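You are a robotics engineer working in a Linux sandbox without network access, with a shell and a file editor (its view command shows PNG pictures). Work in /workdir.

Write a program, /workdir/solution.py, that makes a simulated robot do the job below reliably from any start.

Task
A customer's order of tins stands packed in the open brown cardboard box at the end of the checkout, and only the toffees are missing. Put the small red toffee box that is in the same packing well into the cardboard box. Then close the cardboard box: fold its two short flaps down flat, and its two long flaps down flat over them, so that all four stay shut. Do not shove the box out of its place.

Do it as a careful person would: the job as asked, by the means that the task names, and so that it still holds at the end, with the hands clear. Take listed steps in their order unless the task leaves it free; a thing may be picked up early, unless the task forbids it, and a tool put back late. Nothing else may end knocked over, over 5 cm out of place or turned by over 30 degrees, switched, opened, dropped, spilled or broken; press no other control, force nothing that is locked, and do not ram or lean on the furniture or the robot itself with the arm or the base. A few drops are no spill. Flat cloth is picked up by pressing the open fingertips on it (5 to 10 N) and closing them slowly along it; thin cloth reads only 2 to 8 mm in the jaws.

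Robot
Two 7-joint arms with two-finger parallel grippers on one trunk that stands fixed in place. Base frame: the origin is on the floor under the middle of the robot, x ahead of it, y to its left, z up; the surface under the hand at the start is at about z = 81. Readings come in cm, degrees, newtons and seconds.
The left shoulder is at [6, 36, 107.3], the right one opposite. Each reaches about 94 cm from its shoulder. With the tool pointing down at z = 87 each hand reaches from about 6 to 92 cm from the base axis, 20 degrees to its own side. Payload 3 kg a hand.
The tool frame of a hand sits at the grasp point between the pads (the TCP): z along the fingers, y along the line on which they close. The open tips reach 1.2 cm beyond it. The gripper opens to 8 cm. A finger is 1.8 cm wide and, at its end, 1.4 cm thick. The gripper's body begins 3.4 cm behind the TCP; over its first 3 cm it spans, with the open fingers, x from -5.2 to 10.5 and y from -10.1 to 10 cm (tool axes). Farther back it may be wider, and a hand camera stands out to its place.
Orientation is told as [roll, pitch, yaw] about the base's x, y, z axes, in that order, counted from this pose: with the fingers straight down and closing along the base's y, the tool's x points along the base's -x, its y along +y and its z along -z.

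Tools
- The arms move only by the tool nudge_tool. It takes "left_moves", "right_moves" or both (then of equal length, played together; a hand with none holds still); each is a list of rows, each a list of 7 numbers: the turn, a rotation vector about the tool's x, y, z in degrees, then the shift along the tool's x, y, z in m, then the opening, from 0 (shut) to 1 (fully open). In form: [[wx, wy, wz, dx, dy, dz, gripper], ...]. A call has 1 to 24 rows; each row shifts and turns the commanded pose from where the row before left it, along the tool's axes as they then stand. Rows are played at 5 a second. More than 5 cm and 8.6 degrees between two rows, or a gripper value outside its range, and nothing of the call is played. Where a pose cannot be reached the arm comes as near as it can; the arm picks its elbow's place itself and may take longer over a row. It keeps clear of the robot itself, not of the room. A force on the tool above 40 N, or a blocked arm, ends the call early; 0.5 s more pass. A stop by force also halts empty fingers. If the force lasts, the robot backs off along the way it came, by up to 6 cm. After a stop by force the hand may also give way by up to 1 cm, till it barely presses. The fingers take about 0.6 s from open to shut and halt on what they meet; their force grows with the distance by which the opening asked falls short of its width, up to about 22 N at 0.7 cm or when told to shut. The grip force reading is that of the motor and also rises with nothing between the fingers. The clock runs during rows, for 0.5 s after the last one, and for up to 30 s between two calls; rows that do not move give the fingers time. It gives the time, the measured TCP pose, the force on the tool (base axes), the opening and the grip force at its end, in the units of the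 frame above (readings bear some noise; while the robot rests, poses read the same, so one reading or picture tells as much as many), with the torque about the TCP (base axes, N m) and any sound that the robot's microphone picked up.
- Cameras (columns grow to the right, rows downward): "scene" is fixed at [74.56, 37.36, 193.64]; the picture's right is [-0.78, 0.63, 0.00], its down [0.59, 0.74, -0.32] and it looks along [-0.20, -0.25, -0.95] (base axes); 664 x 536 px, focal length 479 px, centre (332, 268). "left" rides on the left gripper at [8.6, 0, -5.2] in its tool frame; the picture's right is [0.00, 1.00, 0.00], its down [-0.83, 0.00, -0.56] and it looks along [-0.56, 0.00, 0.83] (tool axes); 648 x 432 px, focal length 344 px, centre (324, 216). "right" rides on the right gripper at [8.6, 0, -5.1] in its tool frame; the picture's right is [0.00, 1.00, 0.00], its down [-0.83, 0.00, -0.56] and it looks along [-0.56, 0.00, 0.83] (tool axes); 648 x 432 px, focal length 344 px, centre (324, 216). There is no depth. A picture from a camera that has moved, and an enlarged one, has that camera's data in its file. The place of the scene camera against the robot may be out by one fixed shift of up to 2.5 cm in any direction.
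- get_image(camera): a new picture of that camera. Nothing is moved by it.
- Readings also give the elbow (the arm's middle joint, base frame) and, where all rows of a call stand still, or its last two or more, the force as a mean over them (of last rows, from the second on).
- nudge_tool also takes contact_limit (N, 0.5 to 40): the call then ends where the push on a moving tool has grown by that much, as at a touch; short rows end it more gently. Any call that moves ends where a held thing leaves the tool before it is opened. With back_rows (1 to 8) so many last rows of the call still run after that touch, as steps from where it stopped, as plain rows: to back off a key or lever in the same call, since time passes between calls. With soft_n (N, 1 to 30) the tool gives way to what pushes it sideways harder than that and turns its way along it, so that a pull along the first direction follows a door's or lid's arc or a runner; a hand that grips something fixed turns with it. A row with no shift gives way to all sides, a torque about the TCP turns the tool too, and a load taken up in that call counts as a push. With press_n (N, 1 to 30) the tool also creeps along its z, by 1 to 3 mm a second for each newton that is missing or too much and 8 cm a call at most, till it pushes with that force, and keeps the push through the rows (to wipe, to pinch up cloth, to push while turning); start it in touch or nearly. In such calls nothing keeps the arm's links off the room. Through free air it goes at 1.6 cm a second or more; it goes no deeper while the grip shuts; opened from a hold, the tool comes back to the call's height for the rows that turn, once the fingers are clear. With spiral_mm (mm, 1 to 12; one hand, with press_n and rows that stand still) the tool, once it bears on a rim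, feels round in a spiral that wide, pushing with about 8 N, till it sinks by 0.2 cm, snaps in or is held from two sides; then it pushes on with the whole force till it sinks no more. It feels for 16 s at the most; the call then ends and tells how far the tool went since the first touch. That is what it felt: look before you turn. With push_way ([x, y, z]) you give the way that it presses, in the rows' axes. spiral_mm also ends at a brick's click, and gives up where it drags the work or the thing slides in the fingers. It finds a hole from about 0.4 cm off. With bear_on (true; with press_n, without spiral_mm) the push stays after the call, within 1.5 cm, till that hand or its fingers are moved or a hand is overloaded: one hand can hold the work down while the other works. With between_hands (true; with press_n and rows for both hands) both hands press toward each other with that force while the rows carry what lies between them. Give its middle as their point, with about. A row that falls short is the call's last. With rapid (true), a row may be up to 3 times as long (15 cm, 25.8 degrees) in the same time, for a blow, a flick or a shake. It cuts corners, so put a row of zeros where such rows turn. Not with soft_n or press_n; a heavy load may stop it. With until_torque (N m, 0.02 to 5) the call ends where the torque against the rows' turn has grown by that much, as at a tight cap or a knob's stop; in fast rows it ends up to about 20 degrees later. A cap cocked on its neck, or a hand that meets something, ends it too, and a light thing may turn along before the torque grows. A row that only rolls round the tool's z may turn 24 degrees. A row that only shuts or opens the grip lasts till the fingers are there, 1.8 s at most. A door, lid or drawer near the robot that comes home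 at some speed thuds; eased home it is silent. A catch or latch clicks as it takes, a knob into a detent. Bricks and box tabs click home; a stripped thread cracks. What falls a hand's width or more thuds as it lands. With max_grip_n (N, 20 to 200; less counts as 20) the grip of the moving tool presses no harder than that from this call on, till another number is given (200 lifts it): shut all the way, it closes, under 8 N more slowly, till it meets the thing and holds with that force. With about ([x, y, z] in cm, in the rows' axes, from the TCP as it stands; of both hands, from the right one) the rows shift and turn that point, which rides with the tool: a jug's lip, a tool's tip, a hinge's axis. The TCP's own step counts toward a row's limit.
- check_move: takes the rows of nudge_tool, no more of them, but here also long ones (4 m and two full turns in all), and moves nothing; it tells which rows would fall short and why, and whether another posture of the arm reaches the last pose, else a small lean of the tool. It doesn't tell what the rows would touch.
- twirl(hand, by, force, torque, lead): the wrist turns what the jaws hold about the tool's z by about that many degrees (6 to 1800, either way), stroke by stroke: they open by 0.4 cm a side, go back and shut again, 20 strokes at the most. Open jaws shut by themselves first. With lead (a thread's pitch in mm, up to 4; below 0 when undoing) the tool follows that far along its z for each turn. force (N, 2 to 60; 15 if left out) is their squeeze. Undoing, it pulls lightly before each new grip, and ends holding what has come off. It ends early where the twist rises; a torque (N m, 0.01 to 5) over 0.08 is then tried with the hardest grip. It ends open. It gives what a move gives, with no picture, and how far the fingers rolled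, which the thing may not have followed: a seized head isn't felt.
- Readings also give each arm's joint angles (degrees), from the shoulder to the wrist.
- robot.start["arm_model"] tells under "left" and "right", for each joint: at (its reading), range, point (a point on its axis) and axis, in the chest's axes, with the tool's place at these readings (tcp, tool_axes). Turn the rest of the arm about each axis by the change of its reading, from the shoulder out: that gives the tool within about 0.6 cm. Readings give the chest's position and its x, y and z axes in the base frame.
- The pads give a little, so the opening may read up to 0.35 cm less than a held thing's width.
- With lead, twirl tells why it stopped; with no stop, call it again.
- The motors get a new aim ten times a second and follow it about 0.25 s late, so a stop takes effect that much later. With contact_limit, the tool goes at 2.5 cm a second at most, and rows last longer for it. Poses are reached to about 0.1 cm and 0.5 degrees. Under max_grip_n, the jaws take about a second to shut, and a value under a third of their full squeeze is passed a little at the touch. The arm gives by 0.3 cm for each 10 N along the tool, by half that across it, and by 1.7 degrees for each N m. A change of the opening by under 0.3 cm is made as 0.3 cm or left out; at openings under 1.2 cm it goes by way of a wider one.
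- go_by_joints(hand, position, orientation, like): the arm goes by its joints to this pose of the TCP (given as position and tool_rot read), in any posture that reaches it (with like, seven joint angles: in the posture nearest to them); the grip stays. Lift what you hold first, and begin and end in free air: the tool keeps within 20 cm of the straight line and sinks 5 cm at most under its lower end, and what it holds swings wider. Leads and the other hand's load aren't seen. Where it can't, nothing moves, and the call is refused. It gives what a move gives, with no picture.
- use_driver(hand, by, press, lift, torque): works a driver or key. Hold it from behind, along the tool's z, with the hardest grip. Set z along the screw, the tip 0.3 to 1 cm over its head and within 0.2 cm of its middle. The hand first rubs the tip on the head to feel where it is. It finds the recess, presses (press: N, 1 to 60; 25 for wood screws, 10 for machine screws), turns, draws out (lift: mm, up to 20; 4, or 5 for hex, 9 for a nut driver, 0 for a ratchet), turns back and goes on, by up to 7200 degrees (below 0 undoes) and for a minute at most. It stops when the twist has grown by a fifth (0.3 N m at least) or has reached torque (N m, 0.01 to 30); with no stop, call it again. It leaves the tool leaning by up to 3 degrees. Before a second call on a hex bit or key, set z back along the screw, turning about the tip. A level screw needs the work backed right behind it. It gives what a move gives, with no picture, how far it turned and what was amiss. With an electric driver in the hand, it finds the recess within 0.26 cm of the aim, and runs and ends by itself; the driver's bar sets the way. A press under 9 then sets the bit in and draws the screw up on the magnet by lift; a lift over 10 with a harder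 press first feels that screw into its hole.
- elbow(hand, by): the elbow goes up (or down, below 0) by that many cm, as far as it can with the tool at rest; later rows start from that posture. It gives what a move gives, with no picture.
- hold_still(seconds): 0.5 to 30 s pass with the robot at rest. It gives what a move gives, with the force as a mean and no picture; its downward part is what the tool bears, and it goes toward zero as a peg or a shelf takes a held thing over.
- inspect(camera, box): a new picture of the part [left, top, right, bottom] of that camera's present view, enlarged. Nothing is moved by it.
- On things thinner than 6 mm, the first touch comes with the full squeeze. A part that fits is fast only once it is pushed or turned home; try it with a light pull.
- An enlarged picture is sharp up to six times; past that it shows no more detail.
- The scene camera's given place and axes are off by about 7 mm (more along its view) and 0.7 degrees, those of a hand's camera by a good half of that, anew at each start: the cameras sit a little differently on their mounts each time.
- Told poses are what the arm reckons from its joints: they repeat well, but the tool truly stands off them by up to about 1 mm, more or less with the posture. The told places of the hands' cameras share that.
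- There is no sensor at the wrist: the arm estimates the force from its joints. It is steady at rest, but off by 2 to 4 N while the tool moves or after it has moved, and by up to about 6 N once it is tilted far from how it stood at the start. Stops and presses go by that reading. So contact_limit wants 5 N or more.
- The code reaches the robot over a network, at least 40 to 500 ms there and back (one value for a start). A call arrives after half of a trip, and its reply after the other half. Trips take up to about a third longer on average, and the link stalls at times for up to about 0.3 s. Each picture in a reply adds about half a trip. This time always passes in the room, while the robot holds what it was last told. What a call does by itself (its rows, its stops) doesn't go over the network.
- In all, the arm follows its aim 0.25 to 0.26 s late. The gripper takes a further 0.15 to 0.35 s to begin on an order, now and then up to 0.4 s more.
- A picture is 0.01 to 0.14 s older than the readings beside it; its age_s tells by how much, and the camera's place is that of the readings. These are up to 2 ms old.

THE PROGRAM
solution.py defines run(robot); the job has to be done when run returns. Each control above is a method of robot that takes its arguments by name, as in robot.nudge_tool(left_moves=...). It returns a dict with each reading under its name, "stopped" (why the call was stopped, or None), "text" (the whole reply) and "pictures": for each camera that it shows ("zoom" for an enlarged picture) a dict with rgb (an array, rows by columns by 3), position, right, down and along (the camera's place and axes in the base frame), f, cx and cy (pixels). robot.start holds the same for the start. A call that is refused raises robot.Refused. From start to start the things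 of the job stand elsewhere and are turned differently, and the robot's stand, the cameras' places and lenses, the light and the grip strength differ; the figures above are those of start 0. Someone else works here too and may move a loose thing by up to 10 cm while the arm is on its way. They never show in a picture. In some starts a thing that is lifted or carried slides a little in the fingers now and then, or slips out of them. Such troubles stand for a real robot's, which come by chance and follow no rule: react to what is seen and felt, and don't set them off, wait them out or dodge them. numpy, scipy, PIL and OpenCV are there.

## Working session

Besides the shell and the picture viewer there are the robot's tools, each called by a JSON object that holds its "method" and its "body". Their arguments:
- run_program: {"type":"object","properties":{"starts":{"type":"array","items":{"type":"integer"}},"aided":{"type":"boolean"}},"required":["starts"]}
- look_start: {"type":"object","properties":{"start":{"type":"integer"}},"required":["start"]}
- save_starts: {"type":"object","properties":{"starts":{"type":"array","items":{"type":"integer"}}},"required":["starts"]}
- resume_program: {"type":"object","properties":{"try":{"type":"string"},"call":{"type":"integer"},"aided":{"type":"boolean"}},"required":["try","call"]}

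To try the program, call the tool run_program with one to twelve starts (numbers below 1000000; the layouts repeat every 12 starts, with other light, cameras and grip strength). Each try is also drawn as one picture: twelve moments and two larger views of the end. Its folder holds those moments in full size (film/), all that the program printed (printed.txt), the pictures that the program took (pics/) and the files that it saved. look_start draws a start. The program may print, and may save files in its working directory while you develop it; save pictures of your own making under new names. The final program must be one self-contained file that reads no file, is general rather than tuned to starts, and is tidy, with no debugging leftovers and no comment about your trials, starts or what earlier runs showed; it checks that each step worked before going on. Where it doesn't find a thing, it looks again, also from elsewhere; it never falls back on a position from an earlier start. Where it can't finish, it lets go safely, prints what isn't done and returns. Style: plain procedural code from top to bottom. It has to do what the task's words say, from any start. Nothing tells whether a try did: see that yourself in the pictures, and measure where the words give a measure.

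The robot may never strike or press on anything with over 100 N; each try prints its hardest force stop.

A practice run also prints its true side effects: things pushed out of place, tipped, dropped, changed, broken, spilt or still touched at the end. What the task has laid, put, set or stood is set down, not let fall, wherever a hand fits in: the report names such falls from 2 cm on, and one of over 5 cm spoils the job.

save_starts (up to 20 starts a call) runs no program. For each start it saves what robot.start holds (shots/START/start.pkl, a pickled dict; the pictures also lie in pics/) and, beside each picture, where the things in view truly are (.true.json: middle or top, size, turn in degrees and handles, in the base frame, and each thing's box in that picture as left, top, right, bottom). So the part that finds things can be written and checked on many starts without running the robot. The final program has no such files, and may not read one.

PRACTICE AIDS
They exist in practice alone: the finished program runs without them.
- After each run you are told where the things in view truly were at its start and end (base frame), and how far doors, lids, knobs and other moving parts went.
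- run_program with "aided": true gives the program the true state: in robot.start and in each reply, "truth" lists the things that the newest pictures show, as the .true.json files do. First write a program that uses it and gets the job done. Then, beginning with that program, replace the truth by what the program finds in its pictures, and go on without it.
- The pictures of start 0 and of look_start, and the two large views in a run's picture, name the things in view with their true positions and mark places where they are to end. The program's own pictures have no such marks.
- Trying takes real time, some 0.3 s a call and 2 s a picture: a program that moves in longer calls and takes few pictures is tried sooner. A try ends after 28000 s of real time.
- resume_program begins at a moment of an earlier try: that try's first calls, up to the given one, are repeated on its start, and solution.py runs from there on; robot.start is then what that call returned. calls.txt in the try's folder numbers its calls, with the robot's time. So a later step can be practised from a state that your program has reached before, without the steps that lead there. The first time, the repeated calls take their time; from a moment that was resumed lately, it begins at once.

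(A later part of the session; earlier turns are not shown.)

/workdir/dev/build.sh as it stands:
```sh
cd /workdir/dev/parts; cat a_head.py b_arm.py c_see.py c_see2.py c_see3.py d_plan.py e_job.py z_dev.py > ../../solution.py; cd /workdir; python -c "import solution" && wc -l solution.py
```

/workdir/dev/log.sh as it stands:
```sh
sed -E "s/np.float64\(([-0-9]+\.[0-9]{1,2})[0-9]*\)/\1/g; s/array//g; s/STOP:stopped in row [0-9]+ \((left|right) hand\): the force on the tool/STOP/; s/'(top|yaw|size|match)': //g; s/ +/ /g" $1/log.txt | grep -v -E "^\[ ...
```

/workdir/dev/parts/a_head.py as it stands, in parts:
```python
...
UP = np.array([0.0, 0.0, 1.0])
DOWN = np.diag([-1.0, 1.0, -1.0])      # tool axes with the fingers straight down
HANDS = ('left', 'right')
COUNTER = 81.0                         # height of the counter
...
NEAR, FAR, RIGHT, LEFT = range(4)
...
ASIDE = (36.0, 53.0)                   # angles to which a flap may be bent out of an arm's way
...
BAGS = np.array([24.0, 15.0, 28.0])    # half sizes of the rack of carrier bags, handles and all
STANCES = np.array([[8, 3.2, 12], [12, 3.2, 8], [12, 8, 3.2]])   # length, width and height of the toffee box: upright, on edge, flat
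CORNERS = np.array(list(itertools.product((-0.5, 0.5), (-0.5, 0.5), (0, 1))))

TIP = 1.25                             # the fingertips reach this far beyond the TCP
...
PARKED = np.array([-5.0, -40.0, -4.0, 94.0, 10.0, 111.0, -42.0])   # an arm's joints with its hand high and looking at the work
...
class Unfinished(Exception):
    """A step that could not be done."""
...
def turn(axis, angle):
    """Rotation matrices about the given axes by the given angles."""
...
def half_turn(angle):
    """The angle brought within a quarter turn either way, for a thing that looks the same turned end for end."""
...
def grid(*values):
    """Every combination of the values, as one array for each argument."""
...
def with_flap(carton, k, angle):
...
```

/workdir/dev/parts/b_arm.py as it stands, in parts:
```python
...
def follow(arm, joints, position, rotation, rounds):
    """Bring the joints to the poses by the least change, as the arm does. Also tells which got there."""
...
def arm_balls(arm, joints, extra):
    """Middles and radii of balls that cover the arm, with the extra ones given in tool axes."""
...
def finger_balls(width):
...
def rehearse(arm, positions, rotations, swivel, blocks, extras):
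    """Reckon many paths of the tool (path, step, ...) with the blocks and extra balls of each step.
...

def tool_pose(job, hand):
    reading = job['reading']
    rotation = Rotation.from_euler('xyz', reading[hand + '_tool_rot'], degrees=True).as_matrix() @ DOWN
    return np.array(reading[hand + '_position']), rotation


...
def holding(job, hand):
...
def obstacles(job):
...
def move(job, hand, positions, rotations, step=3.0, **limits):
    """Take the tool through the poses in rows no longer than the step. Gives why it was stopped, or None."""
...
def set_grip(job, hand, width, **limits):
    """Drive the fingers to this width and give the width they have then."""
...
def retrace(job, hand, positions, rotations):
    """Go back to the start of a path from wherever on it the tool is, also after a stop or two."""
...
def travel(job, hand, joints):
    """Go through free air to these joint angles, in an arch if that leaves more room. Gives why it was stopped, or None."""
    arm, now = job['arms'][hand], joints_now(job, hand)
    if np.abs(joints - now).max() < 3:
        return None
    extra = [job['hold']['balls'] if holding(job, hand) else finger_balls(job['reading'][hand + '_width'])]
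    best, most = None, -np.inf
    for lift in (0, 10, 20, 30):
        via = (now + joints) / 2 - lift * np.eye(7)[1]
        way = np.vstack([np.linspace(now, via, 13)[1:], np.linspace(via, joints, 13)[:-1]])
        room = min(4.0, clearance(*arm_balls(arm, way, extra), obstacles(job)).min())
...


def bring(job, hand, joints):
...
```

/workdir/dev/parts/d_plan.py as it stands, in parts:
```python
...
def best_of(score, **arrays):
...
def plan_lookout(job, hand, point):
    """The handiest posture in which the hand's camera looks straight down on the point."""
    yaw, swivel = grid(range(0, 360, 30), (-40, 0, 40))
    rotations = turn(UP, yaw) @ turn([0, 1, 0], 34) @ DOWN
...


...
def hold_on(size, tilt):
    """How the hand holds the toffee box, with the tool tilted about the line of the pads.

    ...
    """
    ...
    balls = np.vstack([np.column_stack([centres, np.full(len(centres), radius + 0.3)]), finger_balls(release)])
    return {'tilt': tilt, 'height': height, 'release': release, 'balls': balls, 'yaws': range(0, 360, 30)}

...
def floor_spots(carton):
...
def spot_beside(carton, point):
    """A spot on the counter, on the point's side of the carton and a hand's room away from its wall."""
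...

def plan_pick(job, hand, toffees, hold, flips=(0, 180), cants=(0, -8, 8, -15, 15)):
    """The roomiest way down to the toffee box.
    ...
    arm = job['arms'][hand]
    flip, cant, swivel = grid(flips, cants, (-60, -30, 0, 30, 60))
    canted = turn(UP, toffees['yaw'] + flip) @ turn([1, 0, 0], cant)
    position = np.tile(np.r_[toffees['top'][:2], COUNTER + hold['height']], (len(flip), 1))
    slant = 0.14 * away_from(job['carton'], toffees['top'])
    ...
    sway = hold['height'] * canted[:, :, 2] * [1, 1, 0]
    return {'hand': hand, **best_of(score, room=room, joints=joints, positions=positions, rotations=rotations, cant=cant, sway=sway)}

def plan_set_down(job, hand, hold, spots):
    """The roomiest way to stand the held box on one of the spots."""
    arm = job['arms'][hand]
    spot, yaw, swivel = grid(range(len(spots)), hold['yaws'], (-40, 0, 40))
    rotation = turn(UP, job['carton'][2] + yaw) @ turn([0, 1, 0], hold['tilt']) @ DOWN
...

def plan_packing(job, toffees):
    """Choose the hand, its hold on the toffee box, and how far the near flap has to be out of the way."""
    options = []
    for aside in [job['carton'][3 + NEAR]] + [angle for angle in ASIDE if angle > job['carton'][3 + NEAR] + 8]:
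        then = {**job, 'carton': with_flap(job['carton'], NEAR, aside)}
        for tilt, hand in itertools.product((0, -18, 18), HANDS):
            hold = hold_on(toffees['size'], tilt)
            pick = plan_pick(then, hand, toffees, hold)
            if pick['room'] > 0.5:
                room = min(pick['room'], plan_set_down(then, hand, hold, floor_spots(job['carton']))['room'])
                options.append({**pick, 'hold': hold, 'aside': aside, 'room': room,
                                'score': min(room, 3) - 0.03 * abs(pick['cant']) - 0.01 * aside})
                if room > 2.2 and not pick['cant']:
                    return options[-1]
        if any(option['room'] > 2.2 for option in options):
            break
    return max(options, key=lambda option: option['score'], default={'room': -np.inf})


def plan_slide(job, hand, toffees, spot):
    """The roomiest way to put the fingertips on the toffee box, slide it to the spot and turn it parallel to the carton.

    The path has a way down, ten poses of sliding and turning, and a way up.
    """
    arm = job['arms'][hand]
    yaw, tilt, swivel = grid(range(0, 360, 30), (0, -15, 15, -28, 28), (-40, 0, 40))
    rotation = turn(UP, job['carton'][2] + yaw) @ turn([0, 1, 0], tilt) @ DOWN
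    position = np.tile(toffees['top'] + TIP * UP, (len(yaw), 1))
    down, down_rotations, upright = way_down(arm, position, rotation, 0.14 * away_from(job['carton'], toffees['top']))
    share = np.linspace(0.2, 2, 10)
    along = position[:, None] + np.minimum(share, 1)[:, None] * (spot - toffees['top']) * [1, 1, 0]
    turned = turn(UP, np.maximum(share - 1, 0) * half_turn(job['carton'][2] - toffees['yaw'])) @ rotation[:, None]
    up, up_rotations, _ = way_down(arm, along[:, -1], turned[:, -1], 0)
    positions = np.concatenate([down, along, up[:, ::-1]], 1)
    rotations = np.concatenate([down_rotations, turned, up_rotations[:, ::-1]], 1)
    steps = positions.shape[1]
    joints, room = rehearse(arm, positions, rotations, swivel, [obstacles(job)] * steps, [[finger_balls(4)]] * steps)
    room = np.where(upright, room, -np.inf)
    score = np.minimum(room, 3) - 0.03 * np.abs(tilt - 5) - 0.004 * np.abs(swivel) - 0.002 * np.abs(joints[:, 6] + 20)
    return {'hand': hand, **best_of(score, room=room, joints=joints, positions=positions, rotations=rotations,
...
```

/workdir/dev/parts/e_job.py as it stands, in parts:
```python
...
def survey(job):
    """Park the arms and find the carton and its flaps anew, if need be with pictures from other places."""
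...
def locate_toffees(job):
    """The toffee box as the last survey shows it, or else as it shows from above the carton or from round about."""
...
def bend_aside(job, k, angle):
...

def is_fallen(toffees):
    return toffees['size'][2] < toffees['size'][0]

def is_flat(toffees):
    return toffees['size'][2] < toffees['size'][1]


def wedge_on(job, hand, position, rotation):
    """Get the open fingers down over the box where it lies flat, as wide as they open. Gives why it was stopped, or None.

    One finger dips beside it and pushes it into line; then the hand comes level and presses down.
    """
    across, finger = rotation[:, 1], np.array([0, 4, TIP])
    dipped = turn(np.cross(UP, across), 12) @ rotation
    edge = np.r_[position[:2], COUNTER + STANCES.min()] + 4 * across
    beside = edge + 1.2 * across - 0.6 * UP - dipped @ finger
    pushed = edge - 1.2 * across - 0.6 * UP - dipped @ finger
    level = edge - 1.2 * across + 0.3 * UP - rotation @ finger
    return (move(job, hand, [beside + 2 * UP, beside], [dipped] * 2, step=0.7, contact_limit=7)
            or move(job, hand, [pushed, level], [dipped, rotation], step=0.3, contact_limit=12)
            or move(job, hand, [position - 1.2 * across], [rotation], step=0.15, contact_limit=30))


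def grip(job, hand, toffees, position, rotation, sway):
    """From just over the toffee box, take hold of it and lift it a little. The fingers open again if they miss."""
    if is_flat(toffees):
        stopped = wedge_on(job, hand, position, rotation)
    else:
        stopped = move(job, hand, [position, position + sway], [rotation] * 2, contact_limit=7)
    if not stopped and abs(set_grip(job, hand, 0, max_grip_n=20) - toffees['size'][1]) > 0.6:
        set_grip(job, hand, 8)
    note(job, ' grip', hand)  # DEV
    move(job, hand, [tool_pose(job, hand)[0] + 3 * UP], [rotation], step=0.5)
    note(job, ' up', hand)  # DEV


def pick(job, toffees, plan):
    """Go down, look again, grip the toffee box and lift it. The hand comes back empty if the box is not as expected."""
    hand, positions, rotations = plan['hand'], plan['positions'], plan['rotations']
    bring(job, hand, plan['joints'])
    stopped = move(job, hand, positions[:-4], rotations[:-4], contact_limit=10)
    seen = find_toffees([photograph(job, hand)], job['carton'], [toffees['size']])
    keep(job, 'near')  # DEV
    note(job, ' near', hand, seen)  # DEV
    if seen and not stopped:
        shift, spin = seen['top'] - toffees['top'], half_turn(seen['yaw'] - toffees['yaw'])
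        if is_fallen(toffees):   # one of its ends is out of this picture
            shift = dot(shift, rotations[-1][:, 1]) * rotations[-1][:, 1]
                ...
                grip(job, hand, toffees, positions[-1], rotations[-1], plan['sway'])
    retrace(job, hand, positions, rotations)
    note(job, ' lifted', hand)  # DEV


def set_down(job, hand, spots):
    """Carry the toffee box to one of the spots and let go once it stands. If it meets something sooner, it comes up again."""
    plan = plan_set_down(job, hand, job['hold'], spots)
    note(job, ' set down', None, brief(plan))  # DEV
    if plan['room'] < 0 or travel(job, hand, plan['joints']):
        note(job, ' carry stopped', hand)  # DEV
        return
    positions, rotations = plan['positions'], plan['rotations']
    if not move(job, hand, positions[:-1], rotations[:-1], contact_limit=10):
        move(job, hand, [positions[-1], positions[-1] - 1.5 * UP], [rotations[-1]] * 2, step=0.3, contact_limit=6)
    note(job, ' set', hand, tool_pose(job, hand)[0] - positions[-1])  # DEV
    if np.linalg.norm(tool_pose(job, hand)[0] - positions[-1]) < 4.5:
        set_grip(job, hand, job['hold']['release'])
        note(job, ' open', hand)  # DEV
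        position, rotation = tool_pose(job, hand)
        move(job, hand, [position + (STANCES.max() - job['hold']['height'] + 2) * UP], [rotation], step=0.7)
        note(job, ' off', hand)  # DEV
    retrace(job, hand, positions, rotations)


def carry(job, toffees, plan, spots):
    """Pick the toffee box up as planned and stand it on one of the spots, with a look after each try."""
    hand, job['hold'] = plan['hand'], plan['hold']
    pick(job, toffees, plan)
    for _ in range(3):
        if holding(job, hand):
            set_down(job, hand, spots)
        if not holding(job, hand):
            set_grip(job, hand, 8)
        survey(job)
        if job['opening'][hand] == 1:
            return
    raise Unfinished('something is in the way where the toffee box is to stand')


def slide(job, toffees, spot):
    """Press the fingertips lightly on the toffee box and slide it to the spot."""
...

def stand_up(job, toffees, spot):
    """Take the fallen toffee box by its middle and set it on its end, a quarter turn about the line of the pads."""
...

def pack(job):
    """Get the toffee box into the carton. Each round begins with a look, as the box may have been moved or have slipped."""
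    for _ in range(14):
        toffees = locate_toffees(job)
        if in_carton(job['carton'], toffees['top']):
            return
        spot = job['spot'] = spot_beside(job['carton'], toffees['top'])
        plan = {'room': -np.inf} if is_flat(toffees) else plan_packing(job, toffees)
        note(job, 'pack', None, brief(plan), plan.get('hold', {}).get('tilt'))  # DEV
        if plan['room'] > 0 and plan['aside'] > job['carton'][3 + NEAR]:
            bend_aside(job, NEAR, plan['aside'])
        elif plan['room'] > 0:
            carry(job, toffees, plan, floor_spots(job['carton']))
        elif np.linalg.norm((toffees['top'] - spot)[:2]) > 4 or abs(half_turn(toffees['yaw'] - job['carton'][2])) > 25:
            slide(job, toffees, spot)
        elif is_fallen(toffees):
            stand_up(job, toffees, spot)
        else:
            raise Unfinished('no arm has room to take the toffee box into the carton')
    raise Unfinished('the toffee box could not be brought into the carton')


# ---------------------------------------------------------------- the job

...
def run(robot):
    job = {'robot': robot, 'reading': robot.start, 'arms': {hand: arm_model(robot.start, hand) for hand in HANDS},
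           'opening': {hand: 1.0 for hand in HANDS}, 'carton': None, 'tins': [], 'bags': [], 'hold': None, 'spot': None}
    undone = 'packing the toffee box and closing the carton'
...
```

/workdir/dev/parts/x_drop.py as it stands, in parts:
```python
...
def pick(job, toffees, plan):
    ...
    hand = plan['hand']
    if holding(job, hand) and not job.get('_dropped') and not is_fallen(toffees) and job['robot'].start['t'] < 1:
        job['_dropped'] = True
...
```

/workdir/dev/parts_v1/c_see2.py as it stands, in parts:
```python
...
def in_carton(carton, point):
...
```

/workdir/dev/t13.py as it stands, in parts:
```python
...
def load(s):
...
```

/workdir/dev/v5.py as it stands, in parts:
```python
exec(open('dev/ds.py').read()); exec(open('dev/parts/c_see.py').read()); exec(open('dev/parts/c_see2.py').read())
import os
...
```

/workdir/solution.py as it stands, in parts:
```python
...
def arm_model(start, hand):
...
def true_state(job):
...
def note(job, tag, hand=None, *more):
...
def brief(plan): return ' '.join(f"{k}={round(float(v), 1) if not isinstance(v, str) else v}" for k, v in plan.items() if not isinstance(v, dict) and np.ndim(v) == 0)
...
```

{"method": "resume_program", "body": {"try": "019_start45", "call": 55, "aided": true}}

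```text
start 45: the program ran to its end; ended at 289 s after 71 calls; force stops 2, the hardest at 40 N; side effects: toffee is still touched; toffee box was let fall 5 cm into its place; picture: runs/023_start45/film.png
truly, at the start (base frame, cm): toffee box middle [65.7, -21.2, 87.0], turned 109.0 degrees; cardboard box middle [72.7, 1.0, 92.3], turned -4.0 degrees; sixth cardboard box right flap middle [92.0, -0.3, 110.6], turned to 5.0 degrees (shut -90.0, open 60.0); sixth cardboard box left flap middle [53.2, 2.3, 110.5], turned to 7.0 degrees (shut -90.0, open 60.0); sixth cardboard box front flap middle [71.7, -13.4, 111.0], turned to 6.0 degrees (shut -90.0, open 60.0); sixth cardboard box back flap middle [73.7, 15.1, 111.0], turned to 4.0 degrees (shut -90.0, open 60.0)
truly, at the end (base frame, cm): toffee box middle [64.9, -28.7, 86.8], turned 90.0 degrees; cardboard box middle [72.7, 1.0, 92.3], turned -4.0 degrees; sixth cardboard box right flap middle [92.0, -0.3, 110.6], turned to 5.0 degrees (shut -90.0, open 60.0); sixth cardboard box left flap middle [48.6, 2.6, 107.8], turned to 53.2 degrees (shut -90.0, open 60.0); sixth cardboard box front flap middle [71.7, -13.4, 111.0], turned to 6.0 degrees (shut -90.0, open 60.0); sixth cardboard box back flap middle [73.7, 15.1, 111.0], turned to 4.0 degrees (shut -90.0, open 60.0); mint box middle [80.7, -29.6, 85.0], turned -4.0 degrees; soup tin middle [59.2, -6.1, 87.1], turned -4.0 degrees; bean tin middle [85.1, -7.9, 87.1], turned -4.0 degrees; folded carrier middle [51.6, -56.1, 108.9], turned -4.0 degrees; folded carrier middle [51.5, -58.0, 108.9], turned -4.0 degrees; folded carrier middle [51.3, -59.9, 108.9], turned -4.0 degrees; folded carrier middle [51.2, -61.8, 108.9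], turned -4.0 degrees; bean tin middle [60.3, 9.9, 87.1], turned -4.0 degrees; folded carrier middle [51.1, -63.7, 108.9], turned -4.0 degrees; soup tin middle [86.2, 8.1, 87.1], turned -4.0 degrees
truly, parts that move: sixth cardboard box right flap turns from -90 (shut) to 60 (open) degrees: 5 at the start, 5 to 5 on the way, 5 at the end; sixth cardboard box left flap turns from -90 (shut) to 60 (open) degrees: 7 at the start, 7 to 53.2 on the way, 53.2 at the end; sixth cardboard box front flap turns from -90 (shut) to 60 (open) degrees: 6 at the start, 6 to 6 on the way, 6 at the end; sixth cardboard box back flap turns from -90 (shut) to 60 (open) degrees: 4 at the start, 4 to 4 on the way, 4 at the end; lane eight printer lid turns from 0 (shut) to 105 (open) degrees: -0 at the start, -0 to -0 on the way, -0 at the end

-- 2.5 25: push z -0.22 zB 0.12 A -0.30 box -0.30 w 7.98 F -0.2 89.0 | diag z -0.37 zB 0.03 A -1.33 box -1.30 w 7.98 F 2.8 89.0 | press z -0.68 zB -0.08 A -1.32 box -1.30 w 7.98 F 27.6 89.0 | 
-- 2.5 25: push z -0.16 zB 0.23 A -0.22 box -0.30 w 7.98 F 1.6 89.0 | diag z -0.30 zB 0.04 A -1.31 box -1.40 w 7.98 F 6.3 89.0 | press z -0.60 zB -0.06 A -1.45 box -1.50 w 7.98 F 27.4 89.0 | 
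-- 2 25: push z -0.16 zB 0.08 A -0.31 box -0.30 w 7.98 F 0.2 89.0 | diag z -0.30 zB 0.04 A -1.39 box -1.30 w 7.98 F 2.1 89.0 | press z -2.95 zB -2.67 A -1.35 box -1.20 w 8.0 F 9.3 89.0 | 
-- 2 25: push z -0.15 zB 0.13 A -0.27 box -0.30 w 8.0 F 1.6 89.0 | diag z -0.33 zB -0.05 A -1.27 box -1.30 w 8.0 F 2.3 89.0 | press z -3.12 zB -3.03 A -1.30 box -1.30 w 8.0 F 22.3 89.0 | 
-- 1.5 25: push z -0.12 zB 0.08 A -0.25 box -0.20 w 8.0 F 1.9 89.0 | diag z -0.27 zB -0.07 A -1.27 box -1.20 w 8.0 F 1.5 89.0 | press z -3.15 zB -3.15 A -1.18 box -1.10 w 7.98 F 22.4 90.0 | 
-- 1.5 25: push z -0.12 zB 0.10 A -0.28 box -0.30 w 8.0 F -0.2 89.0 | diag z -0.24 zB -0.02 A -1.33 box -1.40 w 8.0 F 1.9 90.0 | press z -3.12 zB -2.97 A -1.32 box -1.40 w 8.0 F 2.8 90.0 STOP| 
-- 2.5 35: push z -0.18 zB 0.20 A -0.31 box -0.30 w 8.0 F 0.4 90.0 | diag z -0.29 zB 0.05 A -1.29 box -1.30 w 8.0 F 2.5 90.0 | press z -3.12 zB -2.92 A -1.33 box -1.20 w 8.0 F 14.0 90.0 | 
-- 2.5 35: push z -0.16 zB 0.20 A -0.34 box -0.40 w 7.98 F 1.6 90.0 | diag z -0.28 zB 0.06 A -1.38 box -1.40 w 7.98 F 5.5 90.0 | press z -1.57 zB -1.21 A -1.39 box -1.30 w 8.0 F 11.0 90.0 | 
-- 2.5 -20: push z -0.23 zB 0.07 A -0.33 box -0.30 w 8.0 F -0.8 90.0 | diag z -0.37 zB 0.00 A -1.35 box -1.30 w 8.0 F -0.1 90.0 | press z -3.10 zB -2.87 A -1.37 box -1.30 w 8.0 F 17.2 90.0 | 
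-- 2.5 -20: push z -0.19 zB 0.14 A -0.27 box -0.30 w 8.0 F -1.9 90.0 | diag z -0.35 zB -0.00 A -1.35 box -1.40 w 8.0 F 0.7 90.0 | press z -3.14 zB -3.06 A -1.37 box -1.40 w 8.0 F 25.9 90.0 |
```

```bash
cd /workdir; cat > dev/t14.py <<'EOF'
from t13 import *
for s in range(48,60):
    job,k=load(s)
    T=k['toffee']; pk=plan_packing(job,{'top':np.array(T['centre'])+6*UP,'yaw':T['yaw'],'size':STANCES[0]})
    print(s,job['carton'][:2],pk['hand'],pk['aside'],pk['hold']['tilt'],end=' :: ')
    for near in (7,36,53):
        job['carton'][3]=near
        print(near,*[h[0]+str([round(float(plan_set_down(job,h,hold_on(STANCES[0],t),floor_spots(job['carton']))['room']),1) for t in (0,-18,18)]) for h in HANDS],end=' ')
    print(flush=True)
EOF
cd dev; time python t14.py
```

```text
48 [66.1 27.3] left 7.0 -18 :: 7 l[1.1, 2.2, 2.8] r[-inf, -3.1, -3.2] 36 l[3.0, 3.6, 3.2] r[-inf, -3.0, -3.0] 53 l[3.0, 3.6, 3.2] r[-inf, -1.9, -2.3] 
49 [67.4  9.1] left 36.0 18 :: 7 l[-0.3, 1.1, 1.6] r[-3.0, -2.2, -2.1] 36 l[3.2, 3.4, 3.2] r[0.0, -0.1, 0.0] 53 l[3.2, 3.4, 3.2] r[2.4, 1.1, 1.6] 
50 [65.7 14.3] left 7.0 18 :: 7 l[0.5, 2.1, 2.7] r[-3.0, -2.6, -2.6] 36 l[3.2, 3.1, 3.2] r[-1.1, -0.8, -1.3] 53 l[3.2, 3.1, 3.2] r[1.0, 0.3, 0.4] 
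51 [67.6 16.7] left 7.0 18 :: 7 l[0.3, 2.2, 2.5] r[-3.2, -2.4, -2.4] 36 l[3.1, 3.2, 3.2] r[-1.1, -0.2, -0.3] 53 l[3.1, 3.2, 3.2] r[1.1, 0.8, -0.0] 
52 [70.9 18.1] left 36.0 0 :: 7 l[-0.6, 0.7, 1.2] r[-3.6, -3.0, -3.0] 36 l[3.0, 3.3, 2.9] r[-2.0, -1.6, -1.6] 53 l[3.1, 3.3, 2.9] r[0.1, 0.4, -1.3] 
53 [70.4  6.6] left 36.0 -18 :: 7 l[-1.3, -0.2, -0.2] r[-3.1, -2.1, -2.1] 36 l[3.0, 3.0, 3.2] r[-0.1, 0.1, 0.1] 53 l[3.0, 3.0, 3.2] r[2.4, 0.9, 1.5] 
54 [64.   1.6] right 36.0 0 :: 7 l[-0.3, 1.3, 1.3] r[-0.4, 0.8, 0.8] 36 l[3.1, 3.2, 3.2] r[3.0, 2.7, 3.2] 53 l[3.1, 3.2, 3.2] r[3.0, 2.7, 3.2] 
55 [64.3 -4.4] right 36.0 0 :: 7 l[-1.3, 0.1, 0.1] r[0.2, 1.8, 1.8] 36 l[2.4, 2.9, 2.8] r[3.0, 3.2, 3.2] 53 l[3.0, 3.0, 3.2] r[3.0, 3.2, 3.2] 
56 [ 63.7 -10.2] right 36.0 0 :: 7 l[-2.6, -1.2, -1.2] r[0.7, 2.0, 2.8] 36 l[1.3, 2.1, 2.1] r[3.1, 3.7, 3.0] 53 l[3.1, 2.4, 2.4] r[3.1, 3.7, 3.0] 
57 [72.7  1. ] right 53.0 -18 :: 7 l[-2.8, -1.6, -1.6] r[-3.0, -1.7, -1.7] 36 l[1.2, 2.1, 2.1] r[0.5, 1.1, 1.1] 53 l[3.2, 3.4, 2.9] r[3.2, 2.3, 2.3] 
58 [68.6 16.6] left 36.0 0 :: 7 l[0.1, 1.6, 2.0] r[-3.1, -3.0, -3.0] 36 l[3.1, 3.3, 3.2] r[-1.5, -1.2, -1.7] 53 l[3.1, 3.3, 3.2] r[1.1, 0.2, -0.5] 
59 [67.5 23. ] left 7.0 18 :: 7 l[0.6, 2.4, 2.7] r[-3.7, -3.0, -3.0] 36 l[3.2, 3.3, 3.2] r[-2.6, -2.2, -2.2] 53 l[3.2, 3.3, 3.2] r[0.3, -0.1, -0.6] 
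real	1m32.314s
user	1m32.123s
sys	0m0.103s
```

```bash
cd /workdir; python - <<'EOF'
p='dev/parts/d_plan.py'; s=open(p).read()
s=s.replace(", 'yaws': range(0, 360, 30)}","}").replace("hold['yaws']","range(0, 360, 30)")
s=s.replace("def plan_pick(job, hand, toffees, hold, flips=(0, 180), cants=(0, -8, 8, -15, 15)):","def plan_pick(job, hand, toffees, hold):")
s=s.replace("""    flip, cant, swivel = grid(flips, cants, (-60, -30, 0, 30, 60))
    canted = turn(UP, toffees['yaw'] + flip) @ turn([1, 0, 0], cant)
""","""    flips, cants = ([0], [0]) if is_flat(toffees) else ((0, 180), (0, -8, 8, -15, 15))
    flip, cant, swivel = grid(flips, cants, (-60, -30, 0, 30, 60))
    canted = turn(UP, half_turn(toffees['yaw']) + flip) @ turn([1, 0, 0], cant)
""")
s=s.replace("return {'hand': hand, **best_of(score, room=room, joints=joints, positions=positions, rotations=rotations, cant=cant, sway=sway)}",
"return {'hand': hand, 'hold': hold,\n            **best_of(score, room=room, joints=joints, positions=positions, rotations=rotations, cant=cant, sway=sway)}")
a=s.index('def plan_packing'); b=s.index('def plan_slide')
s=s[:a]+'''def plan_packing(job, toffees):
    """Choose the hand that packs the toffee box, its hold on it, and how far the near flap has to be out of the way.

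    A box that lies flat cannot be taken in that hold, so the other hand picks it up for the packer.
    """
    options = []
    for aside in [job['carton'][3 + NEAR]] + [angle for angle in ASIDE if angle > job['carton'][3 + NEAR] + 8]:
        then = {**job, 'carton': with_flap(job['carton'], NEAR, aside)}
        for tilt, hand in itertools.product((0, -18, 18), HANDS):
            if is_flat(toffees):
                hold = hold_on(UPRIGHT, tilt)
                pick = plan_pick(then, other(hand), toffees, hold_on(FLAT, -25))
            else:
                hold = hold_on(toffees['size'], tilt)
                pick = plan_pick(then, hand, toffees, hold)
            if pick['room'] > 0.5:
                room = min(pick['room'], plan_set_down(then, hand, hold, floor_spots(job['carton']))['room'])
                options.append({'hand': hand, 'hold': hold, 'pick': pick, 'aside': aside, 'room': room,
                                'score': min(room, 3) - 0.03 * abs(pick['cant']) - 0.01 * aside})
                if room > 2.2 and not pick['cant']:
                    return options[-1]
        if any(option['room'] > 2.2 for option in options):
            break
    return max(options, key=lambda option: option['score'], default={'room': -np.inf})


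def plan_meeting(job, hand, size, axes, hold):
    """The handiest straight way to this hold on the toffee box, where it hovers high over the carton with these axes."""
    swivel = np.arange(-60, 61, 15)
    middle = np.array([job['carton'][0] - 14, job['carton'][1] / 2, COUNTER + 54])
    way = middle + (hold['height'] - size[2] / 2 + np.linspace(12, 0, 5))[:, None] * axes[:, 2]
    positions = np.tile(way, (len(swivel), 1, 1))
    rotations = np.tile(axes @ turn([0, 1, 0], hold['tilt']) @ DOWN, (len(swivel), len(way), 1, 1))
    joints, room = rehearse(job['arms'][hand], positions, rotations, swivel, [obstacles(job)] * len(way), [[hold['balls']]] * len(way))
    score = np.minimum(room, 3) - 0.002 * np.abs(joints - PARKED).sum(1)
    return best_of(score, room=room, joints=joints, positions=positions, rotations=rotations)


'''+s[b:]
open(p,'w').write(s)

p='dev/parts/a_head.py'; s=open(p).read()
a=s.index('STANCES ='); b=s.index('CORNERS =')
s=s[:a]+'''# Length, width and height of the toffee box in each of its stances.
UPRIGHT, ON_EDGE, FLAT = STANCES = np.array([[8, 3.2, 12], [12, 3.2, 8], [12, 8, 3.2]])
'''+s[b:]
open(p,'w').write(s)

p='dev/parts/b_arm.py'; s=open(p).read()
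s=s.replace('''def tool_pose(''','''def other(hand):
    return HANDS[hand == HANDS[0]]


def tool_pose(''')
open(p,'w').write(s)

p='dev/parts/c_see2.py'; s=open(p).read()
s+='''

def is_flat(toffees):
    return toffees['size'][2] == FLAT[2]
'''
open(p,'w').write(s)

p='dev/parts/e_job.py'; s=open(p).read()
a=s.index('def is_fallen'); b=s.index('def pick(')
s=s[:a]+'''def wedge_on(job, hand, position, rotation):
    """Get the open fingers down over the box where it lies flat and is as wide as they open. Tells whether they are on.

    One finger dips beside the box and pushes it along while the hand sinks, so that the other comes down right at its edge.
    """
    for side in (1, -1, 1, -1):
        across, corner = side * rotation[:, 1], np.array([0.85, side * 4, TIP])
        edge = (position + rotation @ corner) * [1, 1, 0] + (COUNTER + FLAT[2]) * UP
        # Each step: how far the finger's corner is beside the edge and over it, and the cant of the hand.
        beside, over, cant = np.array([[1.2, 1.0, 6], [1.2, -0.4, 6], [0, -0.4, 6], [0.1, 0, 1.8], [-1.2, -0.4, 1.8]]).T
        rotations = turn(np.cross(UP, across), cant) @ rotation
        positions = edge + beside[:, None] * across + over[:, None] * UP - rotations @ corner
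        if move(job, hand, positions[:3], rotations[:3], step=0.4, contact_limit=8):
            return False
        move(job, hand, positions[3:], rotations[3:], step=0.1)
        move(job, hand, [positions[-1]] * 5, [rotations[-1]] * 5, press_n=22, push_way=(-UP @ rotation).tolist())
        note(job, ' wedge', hand)  # DEV
        position = position - 1.2 * across
        if tool_pose(job, hand)[0][2] < positions[-1][2] - 0.8:
            return not move(job, hand, [position], [rotation], step=0.3)
        move(job, hand, [positions[-1] + 2 * UP], [rotation])
    return False


def grip(job, hand, toffees, position, rotation, sway):
    """From just over the toffee box, take hold of it and lift it a little. The fingers open again if they miss."""
    if is_flat(toffees):
        astride = wedge_on(job, hand, position, rotation)
    else:
        astride = not move(job, hand, [position, position + sway], [rotation] * 2, contact_limit=7)
    if astride and abs(set_grip(job, hand, 0, max_grip_n=20) - toffees['size'][1]) > 0.6:
        set_grip(job, hand, 8)
    note(job, ' grip', hand)  # DEV
    move(job, hand, [tool_pose(job, hand)[0] + 3 * UP], [rotation], step=0.5)
    note(job, ' up', hand)  # DEV


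'''+s[b:]
s=s.replace("if is_fallen(toffees):   # one of its ends is out of this picture","if is_flat(toffees):   # one of its ends is out of this picture")
a=s.index("        note(job, ' open', hand)"); b=s.index('def slide(')
s=s[:a]+'''    retrace(job, hand, positions, rotations)


def take_over(job, hand, hold):
    """The other hand holds the flat box out; this one takes it by its end and draws it from between those fingers."""
    giver, side = other(hand), job['arms'][hand]['side']
    plans = {giver: plan_meeting(job, giver, FLAT, turn(UP, 90 * side) @ turn([0, 1, 0], -35), job['holds'][giver]),
             hand: plan_meeting(job, hand, UPRIGHT, turn([1, 0, 0], -55 * side), hold)}
    note(job, ' meet', None, *map(brief, plans.values()))  # DEV
    if min(plan['room'] for plan in plans.values()) < 0:
        raise Unfinished('the hands have no room to pass the toffee box')
    for name in (hand, giver):
        bring(job, name, plans[name]['joints'])
    set_grip(job, hand, hold['release'])
    if not any(move(job, name, plan['positions'], plan['rotations'], contact_limit=9) for name, plan in plans.items()):
        job['holds'][hand] = hold
        taken = abs(set_grip(job, hand, 0, max_grip_n=20) - UPRIGHT[1]) < 0.6
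        set_grip(job, giver if taken else hand, 8)
    note(job, ' taken', hand, tool_pose(job, hand)[0] - plans[hand]['positions'][-1])  # DEV
    retrace(job, hand, plans[hand]['positions'], plans[hand]['rotations'])
    note(job, ' drawn', hand)  # DEV
    if holding(job, giver):
        raise Unfinished(f'the {hand} hand could not take the toffee box over')
    set_grip(job, giver, 8)
    bring(job, giver, PARKED)


def carry_in(job, toffees, plan):
    """Pick the toffee box up as planned and stand it in the carton, with a look after each try."""
    hand, picker = plan['hand'], plan['pick']['hand']
    job['holds'][picker] = plan['pick']['hold']
    pick(job, toffees, plan['pick'])
    if not holding(job, picker):
        set_grip(job, picker, 8)
    elif picker != hand:
        take_over(job, hand, plan['hold'])
    for _ in range(3):
        if holding(job, hand):
            set_down(job, hand, floor_spots(job['carton']))
        survey(job)
        if not holding(job, hand):
            set_grip(job, hand, 8)
            return
    raise Unfinished('something is in the way inside the carton')


'''+s[b:]
s=s.replace("plan_set_down(job, hand, job['hold'], spots)","plan_set_down(job, hand, job['holds'][hand], spots)").replace("job['hold']['release']","job['holds'][hand]['release']")
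a=s.index('def stand_up'); b=s.index('# ---------------------------------------------------------------- the job')
s=s[:a]+'''def pack(job):
    """Get the toffee box into the carton. Each round begins with a look, as the box may have been moved or have slipped."""
    for _ in range(12):
        toffees, carton = locate_toffees(job), job['carton']
        if in_carton(carton, toffees['top']):
            return
        job['spot'] = spot_beside(carton, toffees['top'])
        handy = np.linalg.norm((toffees['top'] - job['spot'])[:2]) < 4 and abs(half_turn(toffees['yaw'] - carton[2])) < 25
        plan = plan_packing(job, toffees) if handy or not is_flat(toffees) else {'room': -np.inf}
        note(job, 'pack', None, brief(plan), plan.get('hold', {}).get('tilt'), brief(plan.get('pick', {})))  # DEV
        if plan['room'] < 0 and handy:
            raise Unfinished('no arm has room to take the toffee box into the carton')
        if plan['room'] < 0:
            slide(job, toffees, job['spot'])
        elif plan['aside'] > carton[3 + NEAR]:
            bend_aside(job, NEAR, plan['aside'])
        else:
            carry_in(job, toffees, plan)
    raise Unfinished('the toffee box could not be brought into the carton')


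'''+s[b:]
s=s.replace("'hold': None, 'spot'","'holds': {}, 'spot'")
open(p,'w').write(s)
p='dev/parts/b_arm.py'; s=open(p).read()
s=s.replace("job['hold']['balls']","job['holds'][hand]['balls']")
open(p,'w').write(s)
p='dev/parts/x_drop.py'; s=open(p).read()
s=s.replace(" and not is_fallen(toffees)","")
open(p,'w').write(s)
EOF
bash dev/build.sh
cat > dev/t14.py <<'EOF'
from t13 import *
for s in range(48,60):
    job,k=load(s); job['carton'][3]=36
    g=plan_meeting(job,'right',FLAT,turn(UP,90)@turn([0,1,0],-35),hold_on(FLAT,-25))
    print(s,round(g['room'],1),g['joints'].round(),end=' ')
    for t in (0,-18,18):
        p=plan_meeting(job,'left',UPRIGHT,turn([1,0,0],-55),hold_on(UPRIGHT,t)); 
        A=arm_balls(job['arms']['right'],follow(job['arms']['right'],g['joints'][None],g['positions'][-1:],g['rotations'][-1:],9)[0],[finger_balls(8)])
        B=arm_balls(job['arms']['left'],follow(job['arms']['left'],p['joints'][None],p['positions'][-1:],p['rotations'][-1:],9)[0],[finger_balls(5.5)])
        d=(np.linalg.norm(A[0][0][:,None]-B[0][0],axis=-1)-A[1][:,None]-B[1]).min()
        print(round(p['room'],1),round(d,1),p['joints'].round() if t==0 else '',end=' ')
    print()
EOF
cd dev; python t14.py; cd ..; cat dev/parts/x_drop.py >> solution.py
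```

```text
1137 solution.py
48 8.5 [ 29.  -1.   2.  84.  53.  68. -66.] 12.7 1.5 [ -6. -11.  -5.  89.  56. 106.   3.] 12.7 1.5  12.7 1.5  
49 10.2 [  2.  -7.  16.  88.  59.  79. -73.] 13.6 1.5 [  5. -10.  -4.  90.  55.  95.   9.] 13.6 1.5  13.6 1.5  
50 10.6 [  6.  -8.  16.  90.  58.  75. -72.] 12.9 1.5 [  3. -13.  -5.  93.  55.  97.   8.] 12.9 1.5  12.9 1.5  
51 10.3 [  5.  -4.  18.  85.  57.  74. -71.] 13.2 1.5 [  0. -10.  -4.  89.  55.  99.   7.] 13.2 1.5  13.2 1.5  
52 11.1 [ 20.   3.   3.  78.  55.  75. -69.] 12.7 1.5 [ -3.  -3.  -1.  82.  56. 101.   7.] 12.7 1.5  12.7 1.5  
53 10.2 [ -2.  -2.  19.  83.  58.  80. -74.] 13.9 1.5 [ 4. -5. -1. 84. 55. 94. 10.] 13.9 1.5  13.9 1.5  
54 10.7 [  2. -15.  12.  96.  61.  83. -76.] 13.9 1.5 [ -7. -16.  10.  96.  58.  93.  10.] 13.9 1.5  13.8 1.5  
55 11.6 [ -1. -15.  11.  96.  62.  86. -78.] 13.6 1.5 [ -4. -15.  11.  95.  57.  89.  12.] 13.5 1.5  13.5 1.5  
56 12.8 [ -4. -17.   9.  98.  62.  90. -80.] 13.7 1.5 [  0. -15.  12.  96.  57.  86.  15.] 13.5 1.5  13.5 1.5  
57 10.7 [ 11.   1.   2.  79.  58.  84. -75.] 14.0 1.5 [ 5.  0.  1. 79. 55. 92. 12.] 13.9 1.5  13.9 1.5  
58 6.8 [  4.  -2.  19.  83.  56.  75. -70.] 12.8 1.5 [-1. -8. -3. 87. 56. 99.  7.] 12.8 1.5  12.8 1.5  
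59 11.1 [  8.  -1.  19.  83.  55.  71. -68.] 12.6 1.5 [ -4.  -9.  -4.  88.  56. 103.   5.] 12.6 1.5  12.6 1.5  
```

{"method": "resume_program", "body": {"try": "018_start45", "call": 46, "aided": true}}

```text
start 45: the program ran to its end; ended at 970 s after 328 calls; force stops 0; side effects: none; picture: runs/024_start45/film.png
truly, at the start (base frame, cm): toffee box middle [65.7, -21.2, 87.0], turned 109.0 degrees; cardboard box middle [72.7, 1.0, 92.3], turned -4.0 degrees; sixth cardboard box right flap middle [92.0, -0.3, 110.6], turned to 5.0 degrees (shut -90.0, open 60.0); sixth cardboard box left flap middle [53.2, 2.3, 110.5], turned to 7.0 degrees (shut -90.0, open 60.0); sixth cardboard box front flap middle [71.7, -13.4, 111.0], turned to 6.0 degrees (shut -90.0, open 60.0); sixth cardboard box back flap middle [73.7, 15.1, 111.0], turned to 4.0 degrees (shut -90.0, open 60.0)
truly, at the end (base frame, cm): toffee box middle [65.7, -29.0, 82.6], turned 92.0 degrees; cardboard box middle [72.7, 1.0, 92.3], turned -4.0 degrees; sixth cardboard box right flap middle [92.0, -0.3, 110.6], turned to 5.0 degrees (shut -90.0, open 60.0); sixth cardboard box left flap middle [48.6, 2.6, 107.8], turned to 53.2 degrees (shut -90.0, open 60.0); sixth cardboard box front flap middle [71.7, -13.4, 111.0], turned to 6.0 degrees (shut -90.0, open 60.0); sixth cardboard box back flap middle [73.7, 15.1, 111.0], turned to 4.0 degrees (shut -90.0, open 60.0)
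truly, parts that move: sixth cardboard box right flap turns from -90 (shut) to 60 (open) degrees: 5 at the start, 5 to 5 on the way, 5 at the end; sixth cardboard box left flap turns from -90 (shut) to 60 (open) degrees: 7 at the start, 7 to 53.2 on the way, 53.2 at the end; sixth cardboard box front flap turns from -90 (shut) to 60 (open) degrees: 6 at the start, 6 to 6 on the way, 6 at the end; sixth cardboard box back flap turns from -90 (shut) to 60 (open) degrees: 4 at the start, 4 to 4 on the way, 4 at the end; lane eight printer lid turns from 0 (shut) to 105 (open) degrees: -0 at the start, -0 to -0 on the way, -0 at the end
Not done: packing the toffee box and closing the carton; the toffee box could not be brought into the carton.
```

```bash
cd /workdir; d=$(ls -d runs/* | tail -1); echo $d; bash dev/log.sh $d | head -30
```

```text
runs/024_start45
[106] survey | C[72.7 1. -4. 53.2 5. 6. 4. ] T[63.5, -29.1, 82.6] y89.0 t90 [72.7 0.7 -4.5 51.7 5.2 6.5 3.8] 0.95
[114] toffees {([ 63. , -29.2, 84.2]), -1.88, ([12. , 8. , 3.2]), 0.67}
[114] pack hand=left aside=51.7 room=3.1 score=2.5 0 hand=right score=3.2 room=6.5 cant=0.0
[132] near r [ 62.8 -31.2 97.3] F[-1.6 -1. 1.3] w7.96 {([ 60. , -29.2, 84.2]), 1.51, ([12. , 8. , 3.2]), 0.89}
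[145] wedge r [ 63.1 -30.5 85.5] F[-5.9 2. 22.3] w7.98 T[63.7, -30.5, 82.6] y91.0 t90
[154] wedge r [ 63. -29.3 85.5] F[-5.1 -3.3 21.7] w7.96 T[63.9, -29.2, 82.7] y90.0 t90
[164] wedge r [ 63. -30.3 85.7] F[-3.8 4.6 21.5] w8.0 T[63.9, -29.8, 82.6] y90.0 t90
[173] wedge r [ 63. -29.3 85.5] F[-2.6 -7.8 22.1] w7.98 T[63.9, -29.2, 82.8] y89.0 t90
[174] grip r [ 62.9 -29.4 86.2] F[ 0.9 -0.9 0.4] w7.96
[176] up r [ 62.9 -29.4 89.2] F[-0.3 -2.3 0.4] w7.96
[181] lifted r [ 62.8 -32.7 133.1] F[ 0.3 -2.4 2.1] w7.96
[187] toffees {([ 63.1, -29.2, 84.2]), -0.88, ([12. , 8. , 3.2]), 0.69}
[187] pack hand=left aside=51.8 room=3.1 score=2.5 0 hand=right score=3.2 room=6.5 cant=0.0
[204] near r [ 63. -31.1 97.2] F[ 0.4 -0.5 0.4] w7.96 {([ 60.2, -29. , 84.2]), 178.78, ([12. , 8. , 3.2]), 0.94}
[218] wedge r [ 63.2 -30.2 85.5] F[ 0.3 0.3 21.3] w7.98 T[63.9, -30.2, 82.6] y91.0 t90
[227] wedge r [ 63.2 -29.1 85.5] F[-4.5 -5.3 21. ] w7.96 T[64.0, -29.0, 82.6] y88.0 t90
[236] wedge r [ 63.2 -30.2 85.4] F[-2.5 1.6 20.8] w7.98 T[64.1, -30.2, 82.6] y90.0 t90
[246] wedge r [ 63.1 -29.1 85.5] F[-5. -4.2 21. ] w7.96 T[64.2, -29.0, 82.6] y88.0 t90
[247] grip r [ 63.1 -29.2 86.3] F[-0.6 -1. -1.5] w7.96
[249] up r [ 63.2 -29.2 89.3] F[-1.6 -1.7 -0.3] w7.96
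[254] lifted r [ 63. -33. 133.1] F[-0.2 -2.1 -0.5] w7.96
[260] toffees {([ 63.6, -29. , 84.2]), -3.37, ([12. , 8. , 3.2]), 0.68}
[260] pack hand=left aside=51.6 room=3.1 score=2.5 0 hand=right score=3.2 room=6.2 cant=0.0
[278] near r [ 63.4 -30.9 97.3] F[ 0.1 -1.1 -0.1] w7.96 {([ 60.5, -29.2, 84.2]), 4.48, ([12. , 8. , 3.2]), 0.88}
[291] wedge r [ 63.7 -30.5 85.5] F[-4.9 1.8 21.8] w7.96 T[64.5, -30.6, 82.6] y91.0 t90
[300] wedge r [ 63.6 -29.4 85.4] F[-4.7 -5.1 20.8] w7.98 T[64.5, -29.2, 82.6] y90.0 t90
[310] wedge r [ 63.7 -30.5 85.5] F[-3.1 1.1 20.6] w7.96 T[64.7, -30.5, 82.6] y93.0 t90
[319] wedge r [ 63.5 -29.3 85.4] F[-5.3 -4.8 22.6] w7.98 T[64.8, -29.1, 82.8] y92.0 t90
[320] grip r [ 63.6 -29.6 86.4] F[ 2.6 -2.8 1.4] w7.96
[322] up r [ 63.6 -29.5 89.4] F[ 0.4 -0.4 1.5] w7.96
```

```bash
cd /workdir; cat > dev/parts/x_flat.py <<'EOF'
def run(robot):
    job = {'robot': robot, 'reading': robot.start, 'arms': {hand: arm_model(robot.start, hand) for hand in HANDS},
           'opening': {hand: 1.0 for hand in HANDS}, 'carton': np.array([72.7,1,-4,53,5,6,4.]), 'tins': [], 'bags': [], 'held': None}
    hand='right'; S={}
    def show(tag):
        r=job['reading']; T=true_state(job)[1]; p,R=tool_pose(job,hand); a=S['a']
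        corner=p+R@S['c']
        print(tag,'z %.2f'%(corner[2]-84.2),'%.2f'%((p+R@(S['c']*[1,-1,1]))[2]-84.2),'A %.2f'%((corner-S['top'])@a-4),'box %.1f'%((np.array(T['centre'])-S['top'])@a),'w',r[hand+'_width'],'F',r[hand+'_wrist_force'][1:],T['yaw'],T['centre'][2],'STOP' if r['stopped'] else '',end='| ')
    move(job,hand,[tool_pose(job,hand)[0]-8*UP],[tool_pose(job,hand)[1]])
    side=-1
    for cant,tilt,err,force in TRIALS:
        side=-side
        set_grip(job,hand,0); set_grip(job,hand,8)
        T=true_state(job)[1]; top=np.r_[T['centre'][:2],84.2]; yaw=T['yaw']-90+err
        if T['tilt']<80 or T['centre'][2]>83: break
        print('\n--',cant,tilt,err,force,end=': ')
        A=turn(UP,yaw); S.update(a=side*A[:,1],top=top,c=np.array([0.85*np.sign(tilt),side*4,TIP]))
        def pose(gap,depth,cant):
            R=A@turn([1,0,0],-side*cant)@turn([0,1,0],-tilt)@DOWN
            tip=top+A@[0,side*(4+gap),-depth]
            return tip-R@S['c'],R
        def to(*poses,**kw): return move(job,hand,[p for p,_ in poses],[r for _,r in poses],**kw)
        d=8*np.sin(np.radians(cant))
        to(pose(1,-2,cant),pose(1,d/2,cant),step=1)
        to(pose(-0.3,d/2,cant),pose(-0.8,d,cant),step=0.2)
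        R=tool_pose(job,hand)[1]
        for i in range(2):
            job['reading']=robot.nudge_tool(right_moves=[[0,0,0,*(-0.001*S['a']@R).tolist(),1]]*12,press_n=force,push_way=(R.T@-UP).tolist()); show('press')
            p,R=tool_pose(job,hand)
            if p[2]<84.5:
                R=pose(0,0,0)[1]; move(job,hand,[np.r_[p[:2],83.2]],[R],step=0.3); set_grip(job,hand,0,max_grip_n=20); set_grip(job,hand,8); break
        move(job,hand,[np.r_[p[:2],88.]],[R],step=0.7)
TRIALS=[(5,25,3,20),(5,25,3,20),(5,25,-3,20),(5,25,-3,20),(3,25,3,20),(3,25,-3,20),(3,25,-3,28),(3,25,3,28)]
EOF
bash dev/build.sh; cat dev/parts/x_flat.py >> solution.py
```

```text
1137 solution.py
```

{"method": "resume_program", "body": {"try": "019_start45", "call": 55, "aided": true}}

```text
start 45: the program ran to its end; ended at 280 s after 57 calls; force stops 1, the hardest at 40 N; side effects: none; picture: runs/025_start45/film.png
truly, at the start (base frame, cm): toffee box middle [65.7, -21.2, 87.0], turned 109.0 degrees; cardboard box middle [72.7, 1.0, 92.3], turned -4.0 degrees; sixth cardboard box right flap middle [92.0, -0.3, 110.6], turned to 5.0 degrees (shut -90.0, open 60.0); sixth cardboard box left flap middle [53.2, 2.3, 110.5], turned to 7.0 degrees (shut -90.0, open 60.0); sixth cardboard box front flap middle [71.7, -13.4, 111.0], turned to 6.0 degrees (shut -90.0, open 60.0); sixth cardboard box back flap middle [73.7, 15.1, 111.0], turned to 4.0 degrees (shut -90.0, open 60.0)
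truly, at the end (base frame, cm): toffee box middle [65.5, -27.6, 82.6], turned 87.0 degrees; cardboard box middle [72.7, 1.0, 92.3], turned -4.0 degrees; sixth cardboard box right flap middle [92.0, -0.3, 110.6], turned to 5.0 degrees (shut -90.0, open 60.0); sixth cardboard box left flap middle [48.6, 2.6, 107.8], turned to 53.2 degrees (shut -90.0, open 60.0); sixth cardboard box front flap middle [71.7, -13.4, 111.0], turned to 6.0 degrees (shut -90.0, open 60.0); sixth cardboard box back flap middle [73.7, 15.1, 111.0], turned to 4.0 degrees (shut -90.0, open 60.0); mint box middle [80.7, -29.6, 85.0], turned -4.0 degrees; soup tin middle [59.2, -6.1, 87.1], turned -4.0 degrees; bean tin middle [85.1, -7.9, 87.1], turned -4.0 degrees; folded carrier middle [51.6, -56.1, 108.9], turned -4.0 degrees; folded carrier middle [51.5, -58.0, 108.9], turned -4.0 degrees; bean tin middle [60.3, 9.9, 87.1], turned -4.0 degrees; folded carrier middle [51.3, -59.9, 108.9], turned -4.0 degrees; folded carrier middle [51.2, -61.8, 108.9], turned -4.0 degrees; soup tin middle [86.2, 8.1, 87.1], turned -4.0 degrees; folded carrier middle [51.1, -63.7, 108.9], turned -4.0 degrees
truly, parts that move: sixth cardboard box right flap turns from -90 (shut) to 60 (open) degrees: 5 at the start, 5 to 5 on the way, 5 at the end; sixth cardboard box left flap turns from -90 (shut) to 60 (open) degrees: 7 at the start, 7 to 53.2 on the way, 53.2 at the end; sixth cardboard box front flap turns from -90 (shut) to 60 (open) degrees: 6 at the start, 6 to 6 on the way, 6 at the end; sixth cardboard box back flap turns from -90 (shut) to 60 (open) degrees: 4 at the start, 4 to 4 on the way, 4 at the end; lane eight printer lid turns from 0 (shut) to 105 (open) degrees: -0 at the start, -0 to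 -0 on the way, -0 at the end

-- 5 25 3 20: press z -0.91 -0.06 A -1.73 box -1.7 w 7.98 F [3.1, 18.4] 89.0 82.6 | press z -0.92 -0.08 A -2.76 box -2.7 w 7.98 F [5.8, 20.6] 89.0 82.6 | 
-- 5 25 3 20: press z -0.83 -0.02 A -1.96 box -2.0 w 7.98 F [-7.9, 19.1] 89.0 82.6 | press z -0.84 -0.03 A -2.98 box -3.0 w 7.98 F [-9.9, 19.5] 89.0 82.6 | 
-- 5 25 -3 20: press z -0.82 -0.05 A -1.60 box -1.5 w 7.98 F [5.4, 19.8] 88.0 82.6 | press z -0.82 -0.04 A -2.78 box -2.7 w 8.0 F [4.6, 19.9] 88.0 82.6 | 
-- 5 25 -3 20: press z -0.88 -0.05 A -1.91 box -1.9 w 7.98 F [-7.3, 20.5] 88.0 82.6 | press z -0.90 -0.05 A -3.08 box -3.1 w 7.98 F [-6.4, 19.6] 87.0 82.7 | 
-- 3 25 3 20: press z -0.57 -0.01 A -1.63 box -1.6 w 7.96 F [4.4, 18.7] 88.0 82.6 | press z -0.62 -0.04 A -3.00 box -2.9 w 7.96 F [4.2, 20.0] 88.0 82.6 | 
-- 3 25 -3 20: press z -0.59 -0.03 A -1.86 box -1.9 w 7.98 F [-7.7, 19.6] 86.0 82.7 | press z -0.61 -0.05 A -3.07 box -3.0 w 8.0 F [-9.3, 18.8] 86.0 82.8 | 
-- 3 25 -3 28: press z -0.59 0.03 A -1.17 box -1.2 w 7.98 F [-2.3, 1.1] 86.0 82.6 STOP| press z -0.77 -0.08 A -1.64 box -1.6 w 8.0 F [8.7, 28.7] 86.0 83.0 | 
-- 3 25 3 28: press z -0.65 -0.05 A -1.80 box -1.8 w 7.98 F [-7.8, 27.1] 87.0 82.7 | press z -0.66 -0.07 A -2.88 box -2.9 w 7.98 F [-11.3, 28.1] 87.0 82.7 |
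```

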